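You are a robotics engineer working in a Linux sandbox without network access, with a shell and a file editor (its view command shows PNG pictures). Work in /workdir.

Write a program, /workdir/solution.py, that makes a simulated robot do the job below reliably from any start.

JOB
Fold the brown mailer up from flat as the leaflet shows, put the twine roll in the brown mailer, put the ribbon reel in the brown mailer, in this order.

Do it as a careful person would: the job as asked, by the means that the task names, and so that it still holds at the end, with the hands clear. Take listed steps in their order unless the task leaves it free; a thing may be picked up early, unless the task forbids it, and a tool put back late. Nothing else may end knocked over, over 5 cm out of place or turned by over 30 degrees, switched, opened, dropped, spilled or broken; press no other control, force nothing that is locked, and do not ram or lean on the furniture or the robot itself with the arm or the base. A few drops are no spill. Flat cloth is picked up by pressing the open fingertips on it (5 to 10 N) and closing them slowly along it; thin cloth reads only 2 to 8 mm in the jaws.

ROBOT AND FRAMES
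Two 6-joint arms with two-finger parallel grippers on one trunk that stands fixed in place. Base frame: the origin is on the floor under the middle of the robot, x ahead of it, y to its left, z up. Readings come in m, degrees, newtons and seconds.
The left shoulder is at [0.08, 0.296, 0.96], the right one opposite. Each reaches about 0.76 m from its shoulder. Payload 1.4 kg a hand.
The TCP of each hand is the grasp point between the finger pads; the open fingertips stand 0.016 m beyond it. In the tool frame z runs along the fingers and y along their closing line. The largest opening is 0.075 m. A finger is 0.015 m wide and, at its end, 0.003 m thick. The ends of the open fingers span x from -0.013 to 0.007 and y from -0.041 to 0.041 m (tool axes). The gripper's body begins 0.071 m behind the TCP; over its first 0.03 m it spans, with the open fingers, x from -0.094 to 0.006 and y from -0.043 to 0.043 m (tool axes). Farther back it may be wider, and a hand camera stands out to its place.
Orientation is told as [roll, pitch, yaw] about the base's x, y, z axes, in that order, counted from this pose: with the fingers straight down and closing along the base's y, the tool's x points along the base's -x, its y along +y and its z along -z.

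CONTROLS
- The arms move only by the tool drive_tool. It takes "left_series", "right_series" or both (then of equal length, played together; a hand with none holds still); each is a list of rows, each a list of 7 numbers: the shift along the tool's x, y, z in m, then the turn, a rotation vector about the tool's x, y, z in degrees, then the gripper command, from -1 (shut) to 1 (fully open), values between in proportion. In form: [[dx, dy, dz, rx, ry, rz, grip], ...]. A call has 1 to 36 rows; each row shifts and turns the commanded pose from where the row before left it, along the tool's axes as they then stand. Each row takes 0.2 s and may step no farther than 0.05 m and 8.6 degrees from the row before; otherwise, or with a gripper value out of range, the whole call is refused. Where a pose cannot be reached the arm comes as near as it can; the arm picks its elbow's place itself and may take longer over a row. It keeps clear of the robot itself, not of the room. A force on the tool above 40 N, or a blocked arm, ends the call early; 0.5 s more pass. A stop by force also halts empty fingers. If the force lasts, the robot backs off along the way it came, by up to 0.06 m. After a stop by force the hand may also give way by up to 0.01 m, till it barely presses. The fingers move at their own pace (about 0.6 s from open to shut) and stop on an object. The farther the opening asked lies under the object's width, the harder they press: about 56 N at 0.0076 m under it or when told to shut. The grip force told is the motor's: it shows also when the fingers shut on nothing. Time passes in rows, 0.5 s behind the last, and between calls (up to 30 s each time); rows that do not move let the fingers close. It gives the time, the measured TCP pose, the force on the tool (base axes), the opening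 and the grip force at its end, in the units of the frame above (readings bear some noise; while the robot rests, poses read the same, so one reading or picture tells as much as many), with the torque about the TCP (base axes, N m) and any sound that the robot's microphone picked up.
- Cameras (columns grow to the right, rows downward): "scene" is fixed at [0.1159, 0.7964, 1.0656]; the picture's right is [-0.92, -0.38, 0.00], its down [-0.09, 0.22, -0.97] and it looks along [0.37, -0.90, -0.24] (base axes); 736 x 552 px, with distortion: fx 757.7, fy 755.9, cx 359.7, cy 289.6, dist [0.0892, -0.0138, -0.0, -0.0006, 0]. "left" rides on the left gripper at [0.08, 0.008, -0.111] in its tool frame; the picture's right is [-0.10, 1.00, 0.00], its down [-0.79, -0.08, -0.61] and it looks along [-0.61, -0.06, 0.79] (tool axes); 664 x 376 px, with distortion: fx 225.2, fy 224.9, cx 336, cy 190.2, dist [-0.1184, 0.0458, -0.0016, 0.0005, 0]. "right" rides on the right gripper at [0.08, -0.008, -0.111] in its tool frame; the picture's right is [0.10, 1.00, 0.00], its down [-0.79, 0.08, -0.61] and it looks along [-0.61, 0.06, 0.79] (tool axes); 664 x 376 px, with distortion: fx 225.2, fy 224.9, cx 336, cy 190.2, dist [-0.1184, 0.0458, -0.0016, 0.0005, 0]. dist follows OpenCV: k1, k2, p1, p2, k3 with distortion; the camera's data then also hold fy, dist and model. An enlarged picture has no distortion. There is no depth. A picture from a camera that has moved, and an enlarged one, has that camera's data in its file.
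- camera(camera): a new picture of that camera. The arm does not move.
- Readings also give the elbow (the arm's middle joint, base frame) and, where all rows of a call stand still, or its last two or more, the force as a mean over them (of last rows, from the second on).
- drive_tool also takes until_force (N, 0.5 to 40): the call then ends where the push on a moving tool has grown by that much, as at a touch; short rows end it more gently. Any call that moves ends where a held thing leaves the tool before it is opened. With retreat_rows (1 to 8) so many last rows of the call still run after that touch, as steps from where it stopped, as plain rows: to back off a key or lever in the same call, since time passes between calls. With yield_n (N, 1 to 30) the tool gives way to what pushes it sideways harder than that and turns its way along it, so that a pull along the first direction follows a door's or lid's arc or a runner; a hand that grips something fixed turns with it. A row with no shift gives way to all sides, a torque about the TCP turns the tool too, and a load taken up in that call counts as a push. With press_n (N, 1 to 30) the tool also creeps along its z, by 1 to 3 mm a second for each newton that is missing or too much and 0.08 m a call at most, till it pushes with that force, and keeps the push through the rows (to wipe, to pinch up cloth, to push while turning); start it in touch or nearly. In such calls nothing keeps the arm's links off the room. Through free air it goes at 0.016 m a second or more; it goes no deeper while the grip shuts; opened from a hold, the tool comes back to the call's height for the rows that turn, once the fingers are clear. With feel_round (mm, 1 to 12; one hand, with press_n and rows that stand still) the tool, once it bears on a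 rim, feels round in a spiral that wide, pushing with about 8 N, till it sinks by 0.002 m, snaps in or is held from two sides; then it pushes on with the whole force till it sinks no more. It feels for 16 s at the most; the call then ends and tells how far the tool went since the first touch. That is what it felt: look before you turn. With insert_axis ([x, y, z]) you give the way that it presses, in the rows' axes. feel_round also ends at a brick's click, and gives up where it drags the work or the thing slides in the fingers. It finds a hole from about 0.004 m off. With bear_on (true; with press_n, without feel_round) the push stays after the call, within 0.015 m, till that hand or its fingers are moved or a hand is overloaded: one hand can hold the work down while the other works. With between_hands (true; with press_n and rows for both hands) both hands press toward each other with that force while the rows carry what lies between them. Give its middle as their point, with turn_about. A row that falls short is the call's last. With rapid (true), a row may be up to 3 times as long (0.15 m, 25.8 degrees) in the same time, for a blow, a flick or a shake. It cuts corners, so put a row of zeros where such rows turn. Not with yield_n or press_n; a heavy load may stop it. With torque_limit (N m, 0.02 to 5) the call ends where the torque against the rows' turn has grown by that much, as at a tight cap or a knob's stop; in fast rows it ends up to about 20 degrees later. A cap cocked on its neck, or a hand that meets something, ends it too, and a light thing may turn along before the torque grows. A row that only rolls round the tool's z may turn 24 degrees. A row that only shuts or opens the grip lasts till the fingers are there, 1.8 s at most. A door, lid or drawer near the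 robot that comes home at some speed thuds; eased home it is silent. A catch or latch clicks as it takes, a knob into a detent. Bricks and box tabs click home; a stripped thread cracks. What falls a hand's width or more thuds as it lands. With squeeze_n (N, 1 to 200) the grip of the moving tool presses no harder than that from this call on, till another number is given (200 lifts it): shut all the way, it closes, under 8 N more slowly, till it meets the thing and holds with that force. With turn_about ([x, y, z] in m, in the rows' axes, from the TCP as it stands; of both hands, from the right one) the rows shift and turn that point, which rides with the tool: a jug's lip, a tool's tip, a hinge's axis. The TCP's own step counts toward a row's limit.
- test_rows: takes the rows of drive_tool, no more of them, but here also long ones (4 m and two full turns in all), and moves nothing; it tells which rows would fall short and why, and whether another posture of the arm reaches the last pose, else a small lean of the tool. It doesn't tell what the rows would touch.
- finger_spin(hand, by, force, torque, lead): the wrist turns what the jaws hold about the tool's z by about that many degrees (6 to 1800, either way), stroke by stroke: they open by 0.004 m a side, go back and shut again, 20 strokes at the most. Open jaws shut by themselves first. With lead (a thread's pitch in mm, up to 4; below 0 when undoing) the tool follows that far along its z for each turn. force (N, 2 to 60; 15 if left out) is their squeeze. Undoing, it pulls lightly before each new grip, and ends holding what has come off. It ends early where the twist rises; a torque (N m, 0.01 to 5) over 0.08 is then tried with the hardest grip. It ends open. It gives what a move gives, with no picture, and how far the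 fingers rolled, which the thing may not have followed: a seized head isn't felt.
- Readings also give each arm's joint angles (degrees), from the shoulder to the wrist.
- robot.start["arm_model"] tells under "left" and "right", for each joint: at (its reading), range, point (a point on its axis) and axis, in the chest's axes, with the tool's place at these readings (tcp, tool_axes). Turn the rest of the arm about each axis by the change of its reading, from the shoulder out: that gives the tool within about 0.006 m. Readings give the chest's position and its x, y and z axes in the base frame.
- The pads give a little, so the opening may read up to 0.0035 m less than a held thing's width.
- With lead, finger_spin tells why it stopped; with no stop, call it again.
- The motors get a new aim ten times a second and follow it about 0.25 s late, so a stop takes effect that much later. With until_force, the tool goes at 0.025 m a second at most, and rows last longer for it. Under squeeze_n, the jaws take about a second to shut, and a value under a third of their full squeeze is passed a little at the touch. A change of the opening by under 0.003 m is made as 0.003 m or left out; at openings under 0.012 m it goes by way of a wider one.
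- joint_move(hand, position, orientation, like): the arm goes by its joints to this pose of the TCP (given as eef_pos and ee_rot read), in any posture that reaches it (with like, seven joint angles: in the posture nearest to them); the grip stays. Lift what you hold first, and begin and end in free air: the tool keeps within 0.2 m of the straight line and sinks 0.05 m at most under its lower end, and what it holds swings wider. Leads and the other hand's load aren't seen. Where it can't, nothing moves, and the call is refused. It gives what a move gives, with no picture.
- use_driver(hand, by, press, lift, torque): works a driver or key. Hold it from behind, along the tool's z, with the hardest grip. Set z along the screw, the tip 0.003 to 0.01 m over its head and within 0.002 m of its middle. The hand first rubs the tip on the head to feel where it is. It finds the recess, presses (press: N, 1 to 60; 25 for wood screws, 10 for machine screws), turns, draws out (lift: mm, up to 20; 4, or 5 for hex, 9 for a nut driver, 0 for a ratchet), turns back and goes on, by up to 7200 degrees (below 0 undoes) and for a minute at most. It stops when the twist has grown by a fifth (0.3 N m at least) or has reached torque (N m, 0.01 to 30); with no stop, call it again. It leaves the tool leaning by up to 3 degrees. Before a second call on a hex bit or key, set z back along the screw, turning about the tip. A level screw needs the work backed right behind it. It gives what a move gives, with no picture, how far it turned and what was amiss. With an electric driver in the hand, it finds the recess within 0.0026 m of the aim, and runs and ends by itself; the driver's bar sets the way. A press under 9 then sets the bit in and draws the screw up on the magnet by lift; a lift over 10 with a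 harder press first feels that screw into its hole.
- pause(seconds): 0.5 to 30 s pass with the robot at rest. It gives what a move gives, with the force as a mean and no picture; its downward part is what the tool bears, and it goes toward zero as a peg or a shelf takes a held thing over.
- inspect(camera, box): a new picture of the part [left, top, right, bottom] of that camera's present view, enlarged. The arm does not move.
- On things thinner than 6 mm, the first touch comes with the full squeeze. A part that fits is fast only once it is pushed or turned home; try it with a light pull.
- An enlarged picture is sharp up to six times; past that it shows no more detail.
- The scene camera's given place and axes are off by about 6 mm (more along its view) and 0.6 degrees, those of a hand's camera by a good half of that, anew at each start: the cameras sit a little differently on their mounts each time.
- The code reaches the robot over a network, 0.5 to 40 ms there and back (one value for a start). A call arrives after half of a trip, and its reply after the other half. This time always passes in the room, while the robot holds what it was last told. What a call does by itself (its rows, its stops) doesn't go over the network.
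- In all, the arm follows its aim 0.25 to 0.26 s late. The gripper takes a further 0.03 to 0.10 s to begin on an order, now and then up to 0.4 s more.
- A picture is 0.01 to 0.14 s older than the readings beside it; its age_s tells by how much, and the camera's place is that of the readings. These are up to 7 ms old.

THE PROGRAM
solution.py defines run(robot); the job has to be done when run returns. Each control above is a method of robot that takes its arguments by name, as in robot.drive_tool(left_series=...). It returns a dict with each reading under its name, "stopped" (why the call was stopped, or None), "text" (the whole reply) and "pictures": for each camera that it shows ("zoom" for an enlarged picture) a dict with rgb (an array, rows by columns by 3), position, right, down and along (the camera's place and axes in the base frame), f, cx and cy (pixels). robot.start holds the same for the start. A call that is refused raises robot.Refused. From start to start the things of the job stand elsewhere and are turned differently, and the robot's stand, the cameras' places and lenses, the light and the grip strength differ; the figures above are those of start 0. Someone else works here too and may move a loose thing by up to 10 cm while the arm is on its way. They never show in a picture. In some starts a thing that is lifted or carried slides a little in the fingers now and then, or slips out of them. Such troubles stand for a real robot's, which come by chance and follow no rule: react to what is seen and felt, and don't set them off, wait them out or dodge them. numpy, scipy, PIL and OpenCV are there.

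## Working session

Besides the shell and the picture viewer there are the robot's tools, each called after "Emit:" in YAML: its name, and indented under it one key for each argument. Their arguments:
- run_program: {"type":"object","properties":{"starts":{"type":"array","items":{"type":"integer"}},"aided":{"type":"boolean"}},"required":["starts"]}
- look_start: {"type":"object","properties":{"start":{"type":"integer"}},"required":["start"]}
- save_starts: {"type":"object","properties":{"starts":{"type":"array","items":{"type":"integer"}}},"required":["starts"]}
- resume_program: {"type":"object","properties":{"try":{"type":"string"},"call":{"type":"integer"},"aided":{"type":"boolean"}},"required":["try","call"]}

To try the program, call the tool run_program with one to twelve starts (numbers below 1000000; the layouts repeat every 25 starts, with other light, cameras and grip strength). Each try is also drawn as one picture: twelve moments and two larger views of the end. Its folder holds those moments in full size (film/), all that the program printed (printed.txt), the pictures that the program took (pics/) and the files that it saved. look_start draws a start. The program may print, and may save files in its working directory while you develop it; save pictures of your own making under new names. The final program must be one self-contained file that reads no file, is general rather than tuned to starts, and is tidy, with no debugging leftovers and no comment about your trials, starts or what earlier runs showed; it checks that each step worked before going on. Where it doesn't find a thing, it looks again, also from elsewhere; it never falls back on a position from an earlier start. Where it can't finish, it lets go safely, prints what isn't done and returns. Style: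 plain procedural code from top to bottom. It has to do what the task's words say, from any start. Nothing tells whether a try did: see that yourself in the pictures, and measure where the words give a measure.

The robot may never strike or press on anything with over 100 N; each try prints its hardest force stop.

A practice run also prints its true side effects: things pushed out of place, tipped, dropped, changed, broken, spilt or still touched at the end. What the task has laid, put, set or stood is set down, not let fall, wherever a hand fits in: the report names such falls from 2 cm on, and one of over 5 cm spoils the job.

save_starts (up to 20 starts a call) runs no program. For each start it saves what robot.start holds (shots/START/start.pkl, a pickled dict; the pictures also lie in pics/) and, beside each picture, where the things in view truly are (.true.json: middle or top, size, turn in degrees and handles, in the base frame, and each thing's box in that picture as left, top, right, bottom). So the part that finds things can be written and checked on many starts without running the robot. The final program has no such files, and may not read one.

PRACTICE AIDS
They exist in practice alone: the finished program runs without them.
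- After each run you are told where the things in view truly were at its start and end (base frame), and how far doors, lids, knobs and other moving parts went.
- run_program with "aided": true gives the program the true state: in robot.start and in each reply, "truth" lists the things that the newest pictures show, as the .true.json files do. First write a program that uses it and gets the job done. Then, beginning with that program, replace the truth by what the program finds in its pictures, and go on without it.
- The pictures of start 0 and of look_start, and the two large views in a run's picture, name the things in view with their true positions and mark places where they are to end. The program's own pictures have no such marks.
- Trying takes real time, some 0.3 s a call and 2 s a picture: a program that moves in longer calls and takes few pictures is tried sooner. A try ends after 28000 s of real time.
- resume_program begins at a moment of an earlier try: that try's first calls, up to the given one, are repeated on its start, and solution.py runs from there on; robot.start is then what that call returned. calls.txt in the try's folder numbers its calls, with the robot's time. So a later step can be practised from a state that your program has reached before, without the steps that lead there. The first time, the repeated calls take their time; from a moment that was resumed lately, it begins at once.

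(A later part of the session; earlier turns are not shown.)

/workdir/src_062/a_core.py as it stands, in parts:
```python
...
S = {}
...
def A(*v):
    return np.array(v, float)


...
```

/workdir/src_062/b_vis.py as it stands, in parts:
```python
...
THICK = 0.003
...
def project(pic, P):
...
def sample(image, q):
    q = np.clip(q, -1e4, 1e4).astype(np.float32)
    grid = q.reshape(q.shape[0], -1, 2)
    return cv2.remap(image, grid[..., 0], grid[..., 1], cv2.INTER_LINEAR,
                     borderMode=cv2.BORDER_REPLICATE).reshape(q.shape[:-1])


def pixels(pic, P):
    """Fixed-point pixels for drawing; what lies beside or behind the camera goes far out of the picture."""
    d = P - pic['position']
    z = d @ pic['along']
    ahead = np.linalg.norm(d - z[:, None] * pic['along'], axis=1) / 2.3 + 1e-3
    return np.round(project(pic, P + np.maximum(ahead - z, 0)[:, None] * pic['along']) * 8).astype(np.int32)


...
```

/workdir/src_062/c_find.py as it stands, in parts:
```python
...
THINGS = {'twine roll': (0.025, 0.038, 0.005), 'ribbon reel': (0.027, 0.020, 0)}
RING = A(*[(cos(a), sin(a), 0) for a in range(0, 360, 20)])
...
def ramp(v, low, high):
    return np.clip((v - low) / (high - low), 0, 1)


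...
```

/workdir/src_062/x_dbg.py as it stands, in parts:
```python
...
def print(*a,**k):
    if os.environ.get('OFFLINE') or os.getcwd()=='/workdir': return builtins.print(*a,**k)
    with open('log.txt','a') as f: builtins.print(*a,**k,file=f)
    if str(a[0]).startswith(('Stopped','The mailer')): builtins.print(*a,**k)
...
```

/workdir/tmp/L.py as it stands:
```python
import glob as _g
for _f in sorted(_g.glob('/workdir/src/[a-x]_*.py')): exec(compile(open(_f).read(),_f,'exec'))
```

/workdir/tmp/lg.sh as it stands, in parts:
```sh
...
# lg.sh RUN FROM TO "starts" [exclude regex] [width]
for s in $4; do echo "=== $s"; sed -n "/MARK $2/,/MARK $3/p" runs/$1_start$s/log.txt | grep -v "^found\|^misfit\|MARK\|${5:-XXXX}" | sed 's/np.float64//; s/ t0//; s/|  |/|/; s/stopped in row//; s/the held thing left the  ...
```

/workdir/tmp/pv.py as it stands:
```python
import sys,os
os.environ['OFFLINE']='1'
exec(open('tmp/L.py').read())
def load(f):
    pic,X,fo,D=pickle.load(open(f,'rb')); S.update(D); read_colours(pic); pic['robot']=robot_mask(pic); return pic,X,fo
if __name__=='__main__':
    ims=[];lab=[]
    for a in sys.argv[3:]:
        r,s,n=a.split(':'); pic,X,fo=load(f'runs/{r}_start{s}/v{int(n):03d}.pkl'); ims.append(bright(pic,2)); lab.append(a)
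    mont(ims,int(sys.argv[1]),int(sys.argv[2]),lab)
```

```bash
cd /workdir; for s in 50 52 53 54 55 57 58 64 65 67 73 74; do echo "== $s $(ls runs/062_start$s/v*.pkl | tail -1)"; sed -n '/MARK left/,$p' runs/062_start$s/log.txt | grep -E "^inside|SEE|MARK" | cut -c1-50 | tr '\n' ';'; echo; done; python3 tmp/pv.py 3 640 062:64:44 062:64:45 062:64:46 062:65:49 062:65:50 062:65:51
```

```text
== 50 runs/062_start50/v042.pkl
== MARK left call 722 t 1131.2;  SEE39 left [461, 16] -96 d[-1,0,0] y0.2 246 0.99;inside top 1.0;== MARK twine call 747 t 1166.4;  SEE41 right [457, 14] -96 d[2,-2,-3] y-0.3 260 1;inside ribbon reel 1076 10498;== MARK ribbo call 772 t 1200.2;
== 52 runs/062_start52/v042.pkl

== 53 runs/062_start53/v047.pkl
== MARK left call 726 t 1151.0;  SEE43 left [458, -10] -93 d[-1,1,-2] y0.3 267 0.;inside top 1.0;== MARK twine call 751 t 1185.0;  SEE45 right [457, -12] -94 d[1,0,-1] y0.4 248 0.;  SEE46 right [457, -12] -94 d[1,0,-1] y0.3 251 0.;inside ribbon reel 1100 10583;== MARK ribbo call 814 t 1268.6;
== 54 runs/062_start54/v039.pkl
== MARK left call 671 t 1043.1;  SEE36 left [476, 13] -94 d[-1,-1,-3] y0.5 285 1.;inside top 1.0;== MARK twine call 697 t 1078.3;  SEE38 right [475, 11] -94 d[1,-2,-4] y0.5 265 1.;inside ribbon reel 1067 9849;== MARK ribbo call 722 t 1111.0;
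== 55 runs/062_start55/v039.pkl
== MARK left call 733 t 1158.3;  SEE36 left [446, -15] -94 d[0,-1,-2] y-0.1 274 0;inside top 1.0;== MARK twine call 759 t 1192.3;  SEE38 right [448, -16] -95 d[1,0,-1] y-0.3 279 0;inside ribbon reel 834 8571;== MARK ribbo call 784 t 1226.8;
== 57 runs/062_start57/v040.pkl
== MARK left call 683 t 1101.8;  SEE37 left [465, -17] -91 d[-2,0,-3] y-0.7 262 0;inside top 1.0;== MARK twine call 708 t 1136.1;  SEE39 right [465, -19] -91 d[0,0,-1] y-0.5 274 1;inside ribbon reel 974 9836;== MARK ribbo call 734 t 1171.7;
== 58 runs/062_start58/v040.pkl
== MARK left call 707 t 1097.1;  SEE37 left [446, 24] -93 d[0,1,-1] y0.4 245 0.98;inside top 1.0;== MARK twine call 734 t 1133.8;  SEE39 right [445, 20] -93 d[2,-1,-3] y0.3 267 0.;inside ribbon reel 983 9804;== MARK ribbo call 760 t 1168.1;
== 64 runs/062_start64/v047.pkl
== MARK left call 708 t 1134.5;  SEE41 left [452, 19] -95 d[1,0,-1] y0.5 276 0.99;inside top 1.0;== MARK twine call 734 t 1170.6;  SEE43 right [454, 16] -96 d[2,0,-3] y0.4 267 0.9;inside ribbon reel 0 10263;inside ribbon reel 0 10569;inside ribbon reel 0 9678;  SEE47 right [455, 15] -96 d[3,1,-2] y0.2 243 0.9;
== 65 runs/062_start65/v052.pkl
== MARK left call 774 t 1232.1;  SEE46 left [461, -26] -94 d[-2,-3,-2] y0.3 244 0;inside top 1.0;== MARK twine call 799 t 1265.2;  SEE48 right [463, -30] -94 d[1,-2,-1] y0.3 269 0;inside ribbon reel 0 9463;inside ribbon reel 0 9566;inside ribbon reel 0 9030;  SEE52 right [464, -30] -94 d[3,-1,-2] y0.2 259 0;
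== 67 runs/062_start67/v036.pkl
== MARK left call 628 t 993.2;  SEE33 left [459, 9] -93 d[1,0,-1] y-0.2 266 0.97;inside top 1.0;== MARK twine call 653 t 1027.7;  SEE35 right [459, 7] -93 d[3,-1,-1] y-0.1 267 1.;inside ribbon reel 847 10161;== MARK ribbo call 678 t 1060.9;
== 73 runs/062_start73/v035.pkl
== MARK left call 669 t 1036.9;  SEE32 left [439, -17] -97 d[-2,-1,-4] y0.7 292 1;inside top 1.0;== MARK twine call 694 t 1070.3;  SEE34 right [440, -22] -97 d[3,-1,-2] y0.5 270 0;inside ribbon reel 819 8872;== MARK ribbo call 719 t 1104.2;
== 74 runs/062_start74/v035.pkl
```

View /workdir/tmp/m1.png

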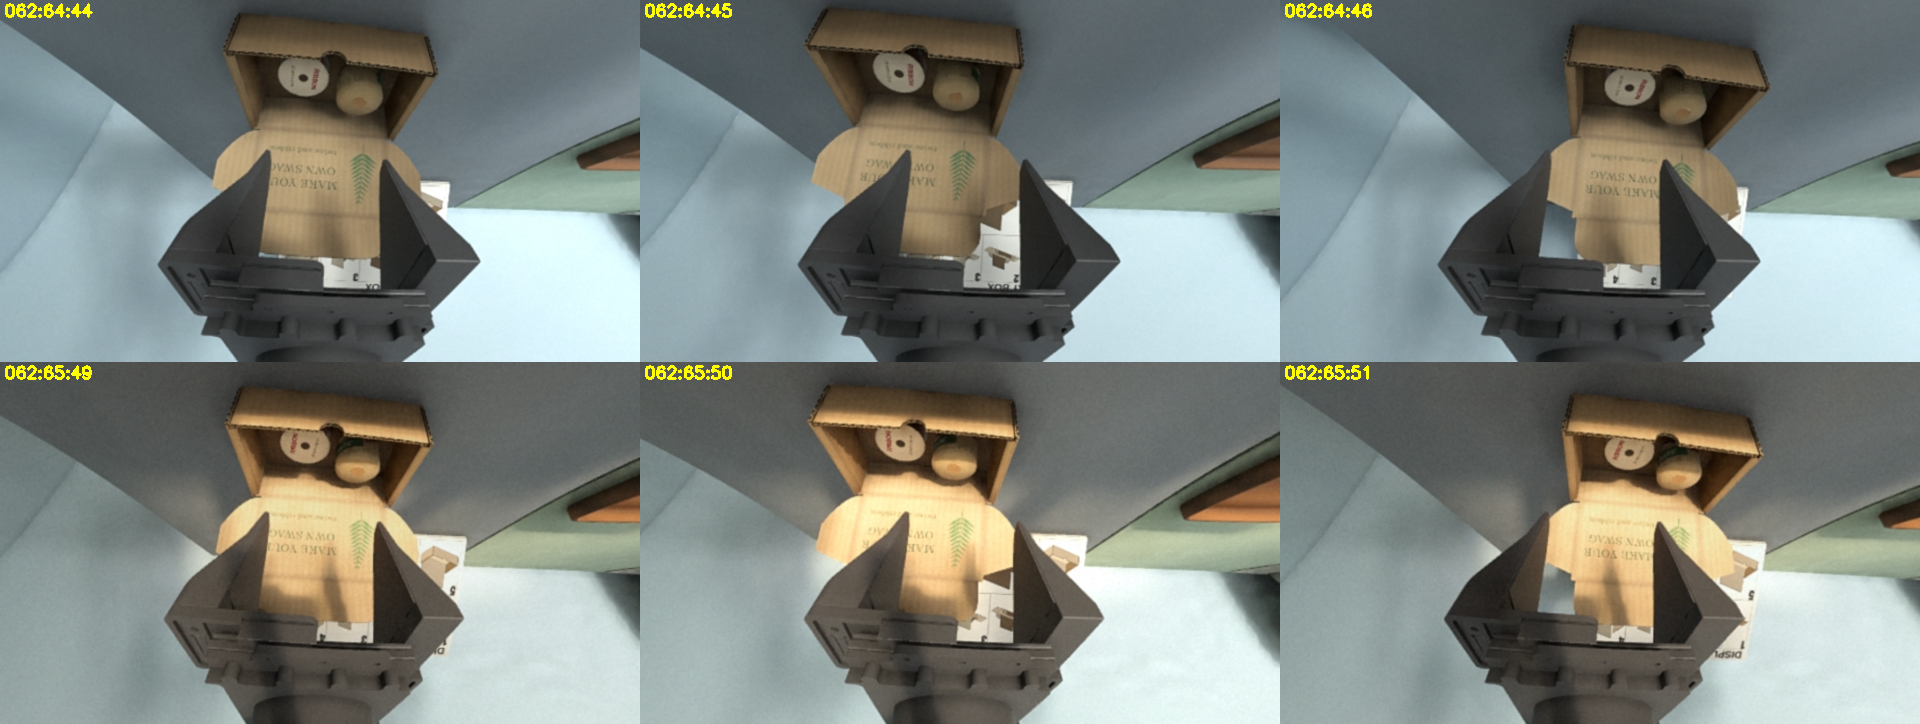

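```bash
cd /workdir; cat > tmp/e5.py <<'E'
exec(open('tmp/pv.py').read().split("if __name__")[0])
import re,glob
def score(pic,name):
    R, t = S['X']
    rim = A(*[(u, v, 54) for u in np.linspace(-76, 76, 7) for v in (-48, 0, 48)]) / 1000 @ R.T + t
    opening = cv2.fillConvexPoly(np.zeros(pic['rgb'].shape[:2], np.uint8), cv2.convexHull(pixels(pic, rim)), 1, shift=3)
    opening = opening * (1 - pic['robot'])
    radius, height, _ = THINGS[name]
    tops = A(*[(u, v, 1000 * (height + THICK)) for u in range(-56, 57, 2) for v in range(-28, 29, 2)]) / 1000 @ R.T + t
    rings = tops[:, None] + radius * A(0.08, 0.4, 0.8, 1.2)[:, None, None, None] * RING
    q = project(pic, rings.reshape(-1, 3)).reshape(*rings.shape[:3], 2)
    red, light, seen = sample(pic['red'], q), np.log(sample(pic['light'], q) + 3), sample(opening, q) > 0.5
    yellow=sample(pic['yellow'],q)
    if name=='twine roll': core = ramp(red[0].mean(1)[:, None] - red[1], 0.01, 0.04)
    else: core = ramp(light[1] - light[0].mean(1)[:, None], 0.15, 0.4)
    edge=ramp(light[2]-light[3],0.03,0.15)
    m=lambda v,ok:(v*ok).sum(1)/np.maximum(ok.sum(1),10)
    s=m(core,seen[1])*m(edge,seen[3]&seen[2])
    k=np.argmax(s)
    return round(s[k],2), np.round((tops[k]-t)@R*1000)[:2], round(float(np.median(yellow[2][k]-yellow[3][k])),2)
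for d in sorted(glob.glob('runs/06[12]_start*')):
    L=open(d+'/log.txt').read().split('\n')
    a=[i for i,l in enumerate(L) if 'MARK left' in l]
    if not a: continue
    n=0; seen=set()
    for l in L[a[0]:]:
        m=re.search(r'SEE(\d+) (\w+)',l)
        if m: n=int(m.group(1)); continue
        if l.startswith('inside top') or l.startswith('inside ribbon'):
            n+=1
            pic,X,fo=load(f'{d}/v{n:03d}.pkl')
            print(d[5:],n,l[7:12],score(pic,'twine roll'),score(pic,'ribbon reel'))
E
python3 tmp/e5.py | sed 's/np.float64//g; s/array//g'
```

```text
061_start26 36 top 1 ((1.0), ([-32.,   8.]), -0.02) ((0.41), ([-38., -14.]), -0.02)
061_start26 38 ribbo ((1.0), ([-40.,  12.]), -0.03) ((1.0), ([24., -2.]), -0.2)
061_start31 36 top 1 ((0.98), ([-34.,   6.]), -0.01) ((0.45), ([-48., -12.]), -0.01)
061_start31 38 ribbo ((1.0), ([-38.,  12.]), -0.02) ((1.0), ([20., -4.]), -0.19)
061_start38 35 top 1 ((1.0), ([-32.,   4.]), -0.04) ((0.34), ([-8., -4.]), 0.01)
061_start38 37 ribbo ((1.0), ([-38.,   6.]), -0.03) ((1.0), ([22., -4.]), -0.22)
061_start39 36 top 1 ((1.0), ([-34.,  10.]), -0.04) ((0.38), ([-50.,  -6.]), -0.03)
061_start39 38 ribbo ((1.0), ([-38.,   8.]), -0.02) ((1.0), ([24., -6.]), -0.16)
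061_start41 38 top 1 ((0.97), ([-30.,   6.]), -0.01) ((0.22), ([-46.,  -6.]), -0.02)
061_start41 40 ribbo ((0.99), ([-38.,   8.]), -0.01) ((1.0), ([24., -2.]), -0.2)
061_start45 39 top 1 ((1.0), ([-34.,  10.]), -0.02) ((0.3), ([-40.,  -8.]), 0.01)
061_start45 41 ribbo ((1.0), ([-40.,  14.]), -0.03) ((1.0), ([22., -2.]), -0.18)
061_start47 44 top 1 ((1.0), ([-32.,  10.]), -0.01) ((0.47), ([-46., -10.]), -0.01)
061_start47 46 ribbo ((1.0), ([-38.,  14.]), -0.03) ((1.0), ([22., -2.]), -0.18)
062_start50 40 top 1 ((1.0), ([-36.,  10.]), -0.02) ((0.31), ([-52., -14.]), -0.0)
062_start50 42 ribbo ((1.0), ([-38.,   6.]), -0.02) ((1.0), ([24., -8.]), -0.2)
062_start53 44 top 1 ((1.0), ([-38.,   6.]), -0.02) ((0.23), ([-22., -14.]), 0.0)
062_start53 47 ribbo ((1.0), ([-42.,   6.]), 0.0) ((1.0), ([18., -8.]), -0.18)
062_start54 37 top 1 ((1.0), ([-32.,  14.]), -0.02) ((0.34), ([-48.,  -8.]), -0.01)
062_start54 39 ribbo ((1.0), ([-36.,  10.]), -0.0) ((1.0), ([24., -4.]), -0.18)
062_start55 37 top 1 ((1.0), ([-32.,   6.]), -0.0) ((0.3), ([-24., -18.]), -0.0)
062_start55 39 ribbo ((1.0), ([-42.,  12.]), -0.02) ((1.0), ([22., -2.]), -0.17)
062_start57 38 top 1 ((0.99), ([-34.,  10.]), -0.03) ((0.32), ([-26., -14.]), -0.01)
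062_start57 40 ribbo ((0.97), ([-38.,  10.]), -0.02) ((1.0), ([22., -8.]), -0.24)
062_start58 38 top 1 ((1.0), ([-34.,   4.]), -0.02) ((0.24), ([-44., -10.]), -0.01)
062_start58 40 ribbo ((1.0), ([-40.,   6.]), -0.02) ((1.0), ([24., -8.]), -0.19)
062_start64 42 top 1 ((1.0), ([-32.,   8.]), -0.01) ((0.27), ([-48., -16.]), -0.01)
062_start64 44 ribbo ((1.0), ([-38.,   6.]), -0.01) ((1.0), ([24., -4.]), -0.17)
062_start64 45 ribbo ((1.0), ([-38.,   8.]), -0.01) ((1.0), ([24., -2.]), -0.17)
062_start64 46 ribbo ((1.0), ([-34.,   6.]), -0.02) ((1.0), ([26., -2.]), -0.19)
062_start65 47 top 1 ((0.98), ([-32.,  10.]), 0.0) ((0.27), ([-26., -14.]), 0.0)
062_start65 49 ribbo ((1.0), ([ 16., -20.]), -0.16) ((1.0), ([18., -4.]), -0.16)
062_start65 50 ribbo ((1.0), ([ 12., -18.]), -0.16) ((1.0), ([18., -4.]), -0.16)
062_start65 51 ribbo ((1.0), ([ 22., -20.]), -0.16) ((1.0), ([20., -4.]), -0.17)
062_start67 34 top 1 ((0.99), ([-32.,   6.]), 0.0) ((0.4), ([-46., -14.]), -0.0)
062_start67 36 ribbo ((1.0), ([-42.,   6.]), -0.02) ((1.0), ([ 18., -10.]), -0.2)
062_start73 33 top 1 ((1.0), ([-30.,   8.]), -0.0) ((0.27), ([-16., -10.]), 0.0)
062_start73 35 ribbo ((1.0), ([-34.,   8.]), -0.01) ((1.0), ([24., -6.]), -0.17)
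```

```bash
cd /workdir; for s in 50 52 53 54 55 57 58 64 65 67 73; do echo "== $s $(sed -n '/MARK clamped/,/MARK right/p' runs/062_start$s/log.txt | grep SEE | grep -o ' B[0-9/]*' | tr '\n' ' ')"; done;  sed -n '/^top/,$p' runs/062_start52/log.txt | grep -v "^  (\|shut\|let up" | sed 's/  */ /g' | cut -c1-150 | head -70
```

```text
== 50  B86  B87  B88  B90 
== 52  B90  B92  B92  B91  B91  B91  B91  B92 
== 53  B89/86  B87  B89  B88 
== 54  B89  B89  B90  B82/90 
== 55  B83/77  B83/78  B81  B84  B85/82  B86 
== 57  B86  B86  B87  B89 
== 58  B87  B87  B89  B88 
== 64  B88  B88  B90  B91 
== 65  B90  B91  B91  B92 
== 67  B88  B88  B88  B89 
== 73  B89  B89  B90  B87/90 
top | B92 rt54 ri11 | M[-3,-1,0] y-2 t0 r:[-19,-51,99] f[-4,-2,-3]
 SEE29 right [450, -32] -88 d[2,0,-1] y0.5 225 0.97 F90/87 tuck20 B92 lid-1 ri13 li14 ro12 rt52
CUT stopped in row 5 (right hand): the held thing left the tool; the comma []
CUT stopped in row 4 (left hand): the arm was blocked; the commanded pose []
 eased w9.3 | | 
 down 9 w9.3 ro89.9 rt70.5 ri109.6 | | r:[-10,6,14] f[1,0,10]
 down 15 w9.3 | | r:[-17,5,2] f[1,1,11]
 again ri104.8 | | M[-5,2,0] y1 t0 r:[-13,5,19] f[0,0,-1]
 eased w9.0 | | 
 down 9 w9.0 | | M[-5,2,-1] y1 t0 r:[-15,6,16] f[-3,-2,15]
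 down 15 w9.0 | | r:[-16,6,15] f[-2,0,20]
 again rt71.1 ri102.9 | | M[-5,2,0] y1 t0 r:[-12,6,19] f[0,1,-2]
 eased w8.6 | | 
 down 9 w8.6 | | M[-5,2,-1] y1 t0 r:[-15,5,16] f[-2,-1,13]
 down 15 w8.6 | | r:[-16,5,14] f[-2,-1,19]
 again rt71.0 ri102.6 | | M[-5,2,0] y1 t0 r:[-11,6,19] f[1,1,-2]
 eased w9.0 | | 
 down 9 w9.0 | | M[-5,2,-1] y1 t0 r:[-14,5,16] f[-1,0,14]
 down 15 w9.0 rt70.1 ri109.9 | | r:[-15,6,14] f[-1,1,19]
closed 0 | ro52 rt55 ri64 | M[-5,2,0] y2 t0 
 SEE30 right [451, -28] -85 d[1,-1,-1] y0.2 197 1.01 F90/86 tuck20 B91 lid-1 ri65 li14 ro52 rt45/55
 SEE31 right [452, -28] -85 d[1,0,0] y0.2 214 1.01 F90/86 tuck19 B91 lid-1 ri65 li14 ro52 rt46/55
 eased w9.0 rt60.3 ri119.2 | | 
 down 9 w9.0 rt63.5 ri116.2 | | M[-3,-1,-1] y-1 t0 r:[-11,5,14] f[-1,0,10]
 down 15 w9.0 rt65.7 ri114.1 | | r:[-15,4,7] f[3,2,10]
 again ro89.3 rt68.2 ri103.0 | | M[-3,-1,0] y-1 t0 r:[-10,7,21] f[0,1,-2]
 down 9 w9.0 rt69.1 | | M[-3,-1,-1] y-1 t0 r:[-11,5,16] f[-2,0,12]
 down 15 w9.3 rt69.7 ri110.4 | | r:[-14,4,6] f[-1,0,11]
 again ro89.4 ri102.9 | | M[-3,-1,0] y-1 t0 r:[-10,5,21] f[0,0,-2]
 eased w9.0 | | 
 down 9 w9.0 | | M[-3,-1,-1] y-0 t0 r:[-12,5,18] f[-2,0,13]
 down 15 w9.0 | | r:[-13,5,16] f[-2,0,19]
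 again ro89.4 ri102.9 | | M[-3,-1,0] y-0 t0 r:[-8,6,22] f[0,0,-2]
 eased w9.0 | | 
 down 9 w9.0 lbe86.7 | | M[-3,-1,-1] y-0 t0 r:[-11,5,19] f[-3,-1,14]
 down 15 w9.0 | | r:[-12,5,18] f[-2,0,20]
closed 0 | ro52 rt53 ri66 | M[-3,-1,0] y-0 t0 
 SEE32 right [451, -27] -85 d[2,0,-1] y0.1 214 1.02 F89/86 tuck20 B91 lid-1 ri69/66 li14 ro52 rt51/53
 SEE33 right [450, -27] -85 d[1,-1,0] y0.2 211 1.02 F90/86 tuck20 B91 lid-1 ri70/66 li14 ro52 rt52
 eased w9.0 | | 
 down 9 w9.0 rt60.6 ri118.9 | | M[-3,-2,-1] y-2 t0 r:[-12,5,19] f[-2,0,16]
 down 15 w9.0 rt61.7 ri117.9 | | r:[-13,5,18] f[-3,-1,19]
 again ro89.4 rt65.5 ri106.3 | | M[-3,-2,0] y-2 t0 r:[-8,6,22] f[-1,1,-2]
 eased w9.0 | | 
 down 9 w9.0 lbe88.3 | | M[-3,-2,-1] y-2 t0 r:[-10,6,20] f[-3,1,14]
 down 15 w9.0 rt67.3 ri112.7 | | r:[-12,5,18] f[-4,-2,20]
 again ro89.4 rt68.5 ri103.9 | | M[-3,-2,0] y-2 t0 r:[-7,6,23] f[0,0,-3]
 eased w9.0 | | 
 down 9 w9.0 | | M[-3,-2,-1] y-2 t0 r:[-9,5,20] f[-4,-1,15]
 down 15 w9.0 rt69.3 | | M[-3,-2,-1] y-1 t0 r:[-11,6,18] f[-1,0,19]
 again ro89.3 ri102.2 | | M[-3,-2,0] y-1 t0 r:[-8,6,22] f[1,0,-3]
 down 9 w9.3 | | M[-3,-2,-1] y-1 t0 r:[-9,5,16] f[-1,-1,11]
 down 15 w9.3 | | r:[-13,5,6] f[2,1,11]
closed 0 | ro87 rt68 ri81 | 
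 SEE34 right [448, -26] -87 d[2,1,-1] y-0.5 209 1.02 F90/86 tuck20 B92 lid-2 ri95 li14 ro88 rt85/66
 on top | rt72 ri73 | M[-2,-1,-1] y1 t0 r:[-10,19,53] f[-6,0,5]
 seat 8 rfe89.4 ro86.3 rt72.6 ri70.6 | | r:[-11,19,52] f[0,1,8]
 seat 16 rt76.1 ri64.1 | | r:[-13,18,49] f[0,1,15]
seated | rt73 | 
clamp wall w8.6 | ro90 rt65 ri115 | r:[-5,5,18] f[0,-1,20]
unpin | lbe84 | M[-2,-1,0] y1 t0 
== MARK right call 703 t 1091.0
 SEE35 left [446, -22] -87 d[-2,-2,-2] y-0.4 245 0.93 F90/86 tuck28 B92 lid-5 ri95/115 li15/13 ro97/90 rt85/65
 deep w24.3 d-3.4 x4.0 | lo23 lt3 li16 | 
 deep w14.7 d-0.8 x4.0 | lo27 | 
 deep w14.7 d0.2 x6.2 | | 
 clamped w3.2 d3.8 | lt11 li6 | l:[8,-45,21] f[1,0,1]
 roll 22 48 w3.2 | lo25 lt13 | l:[7,-48,20] f[-1,3,0]
 roll 10 45 w3.5 | lo12 lt29 | M[2,2,-1] y0 t0 l:[9,-51,8] f[1,1,-1]
 roll 6 32 w3.5 | lo4 lt52 li4 | l:[9,-54,1] f[-3,2,3]
```

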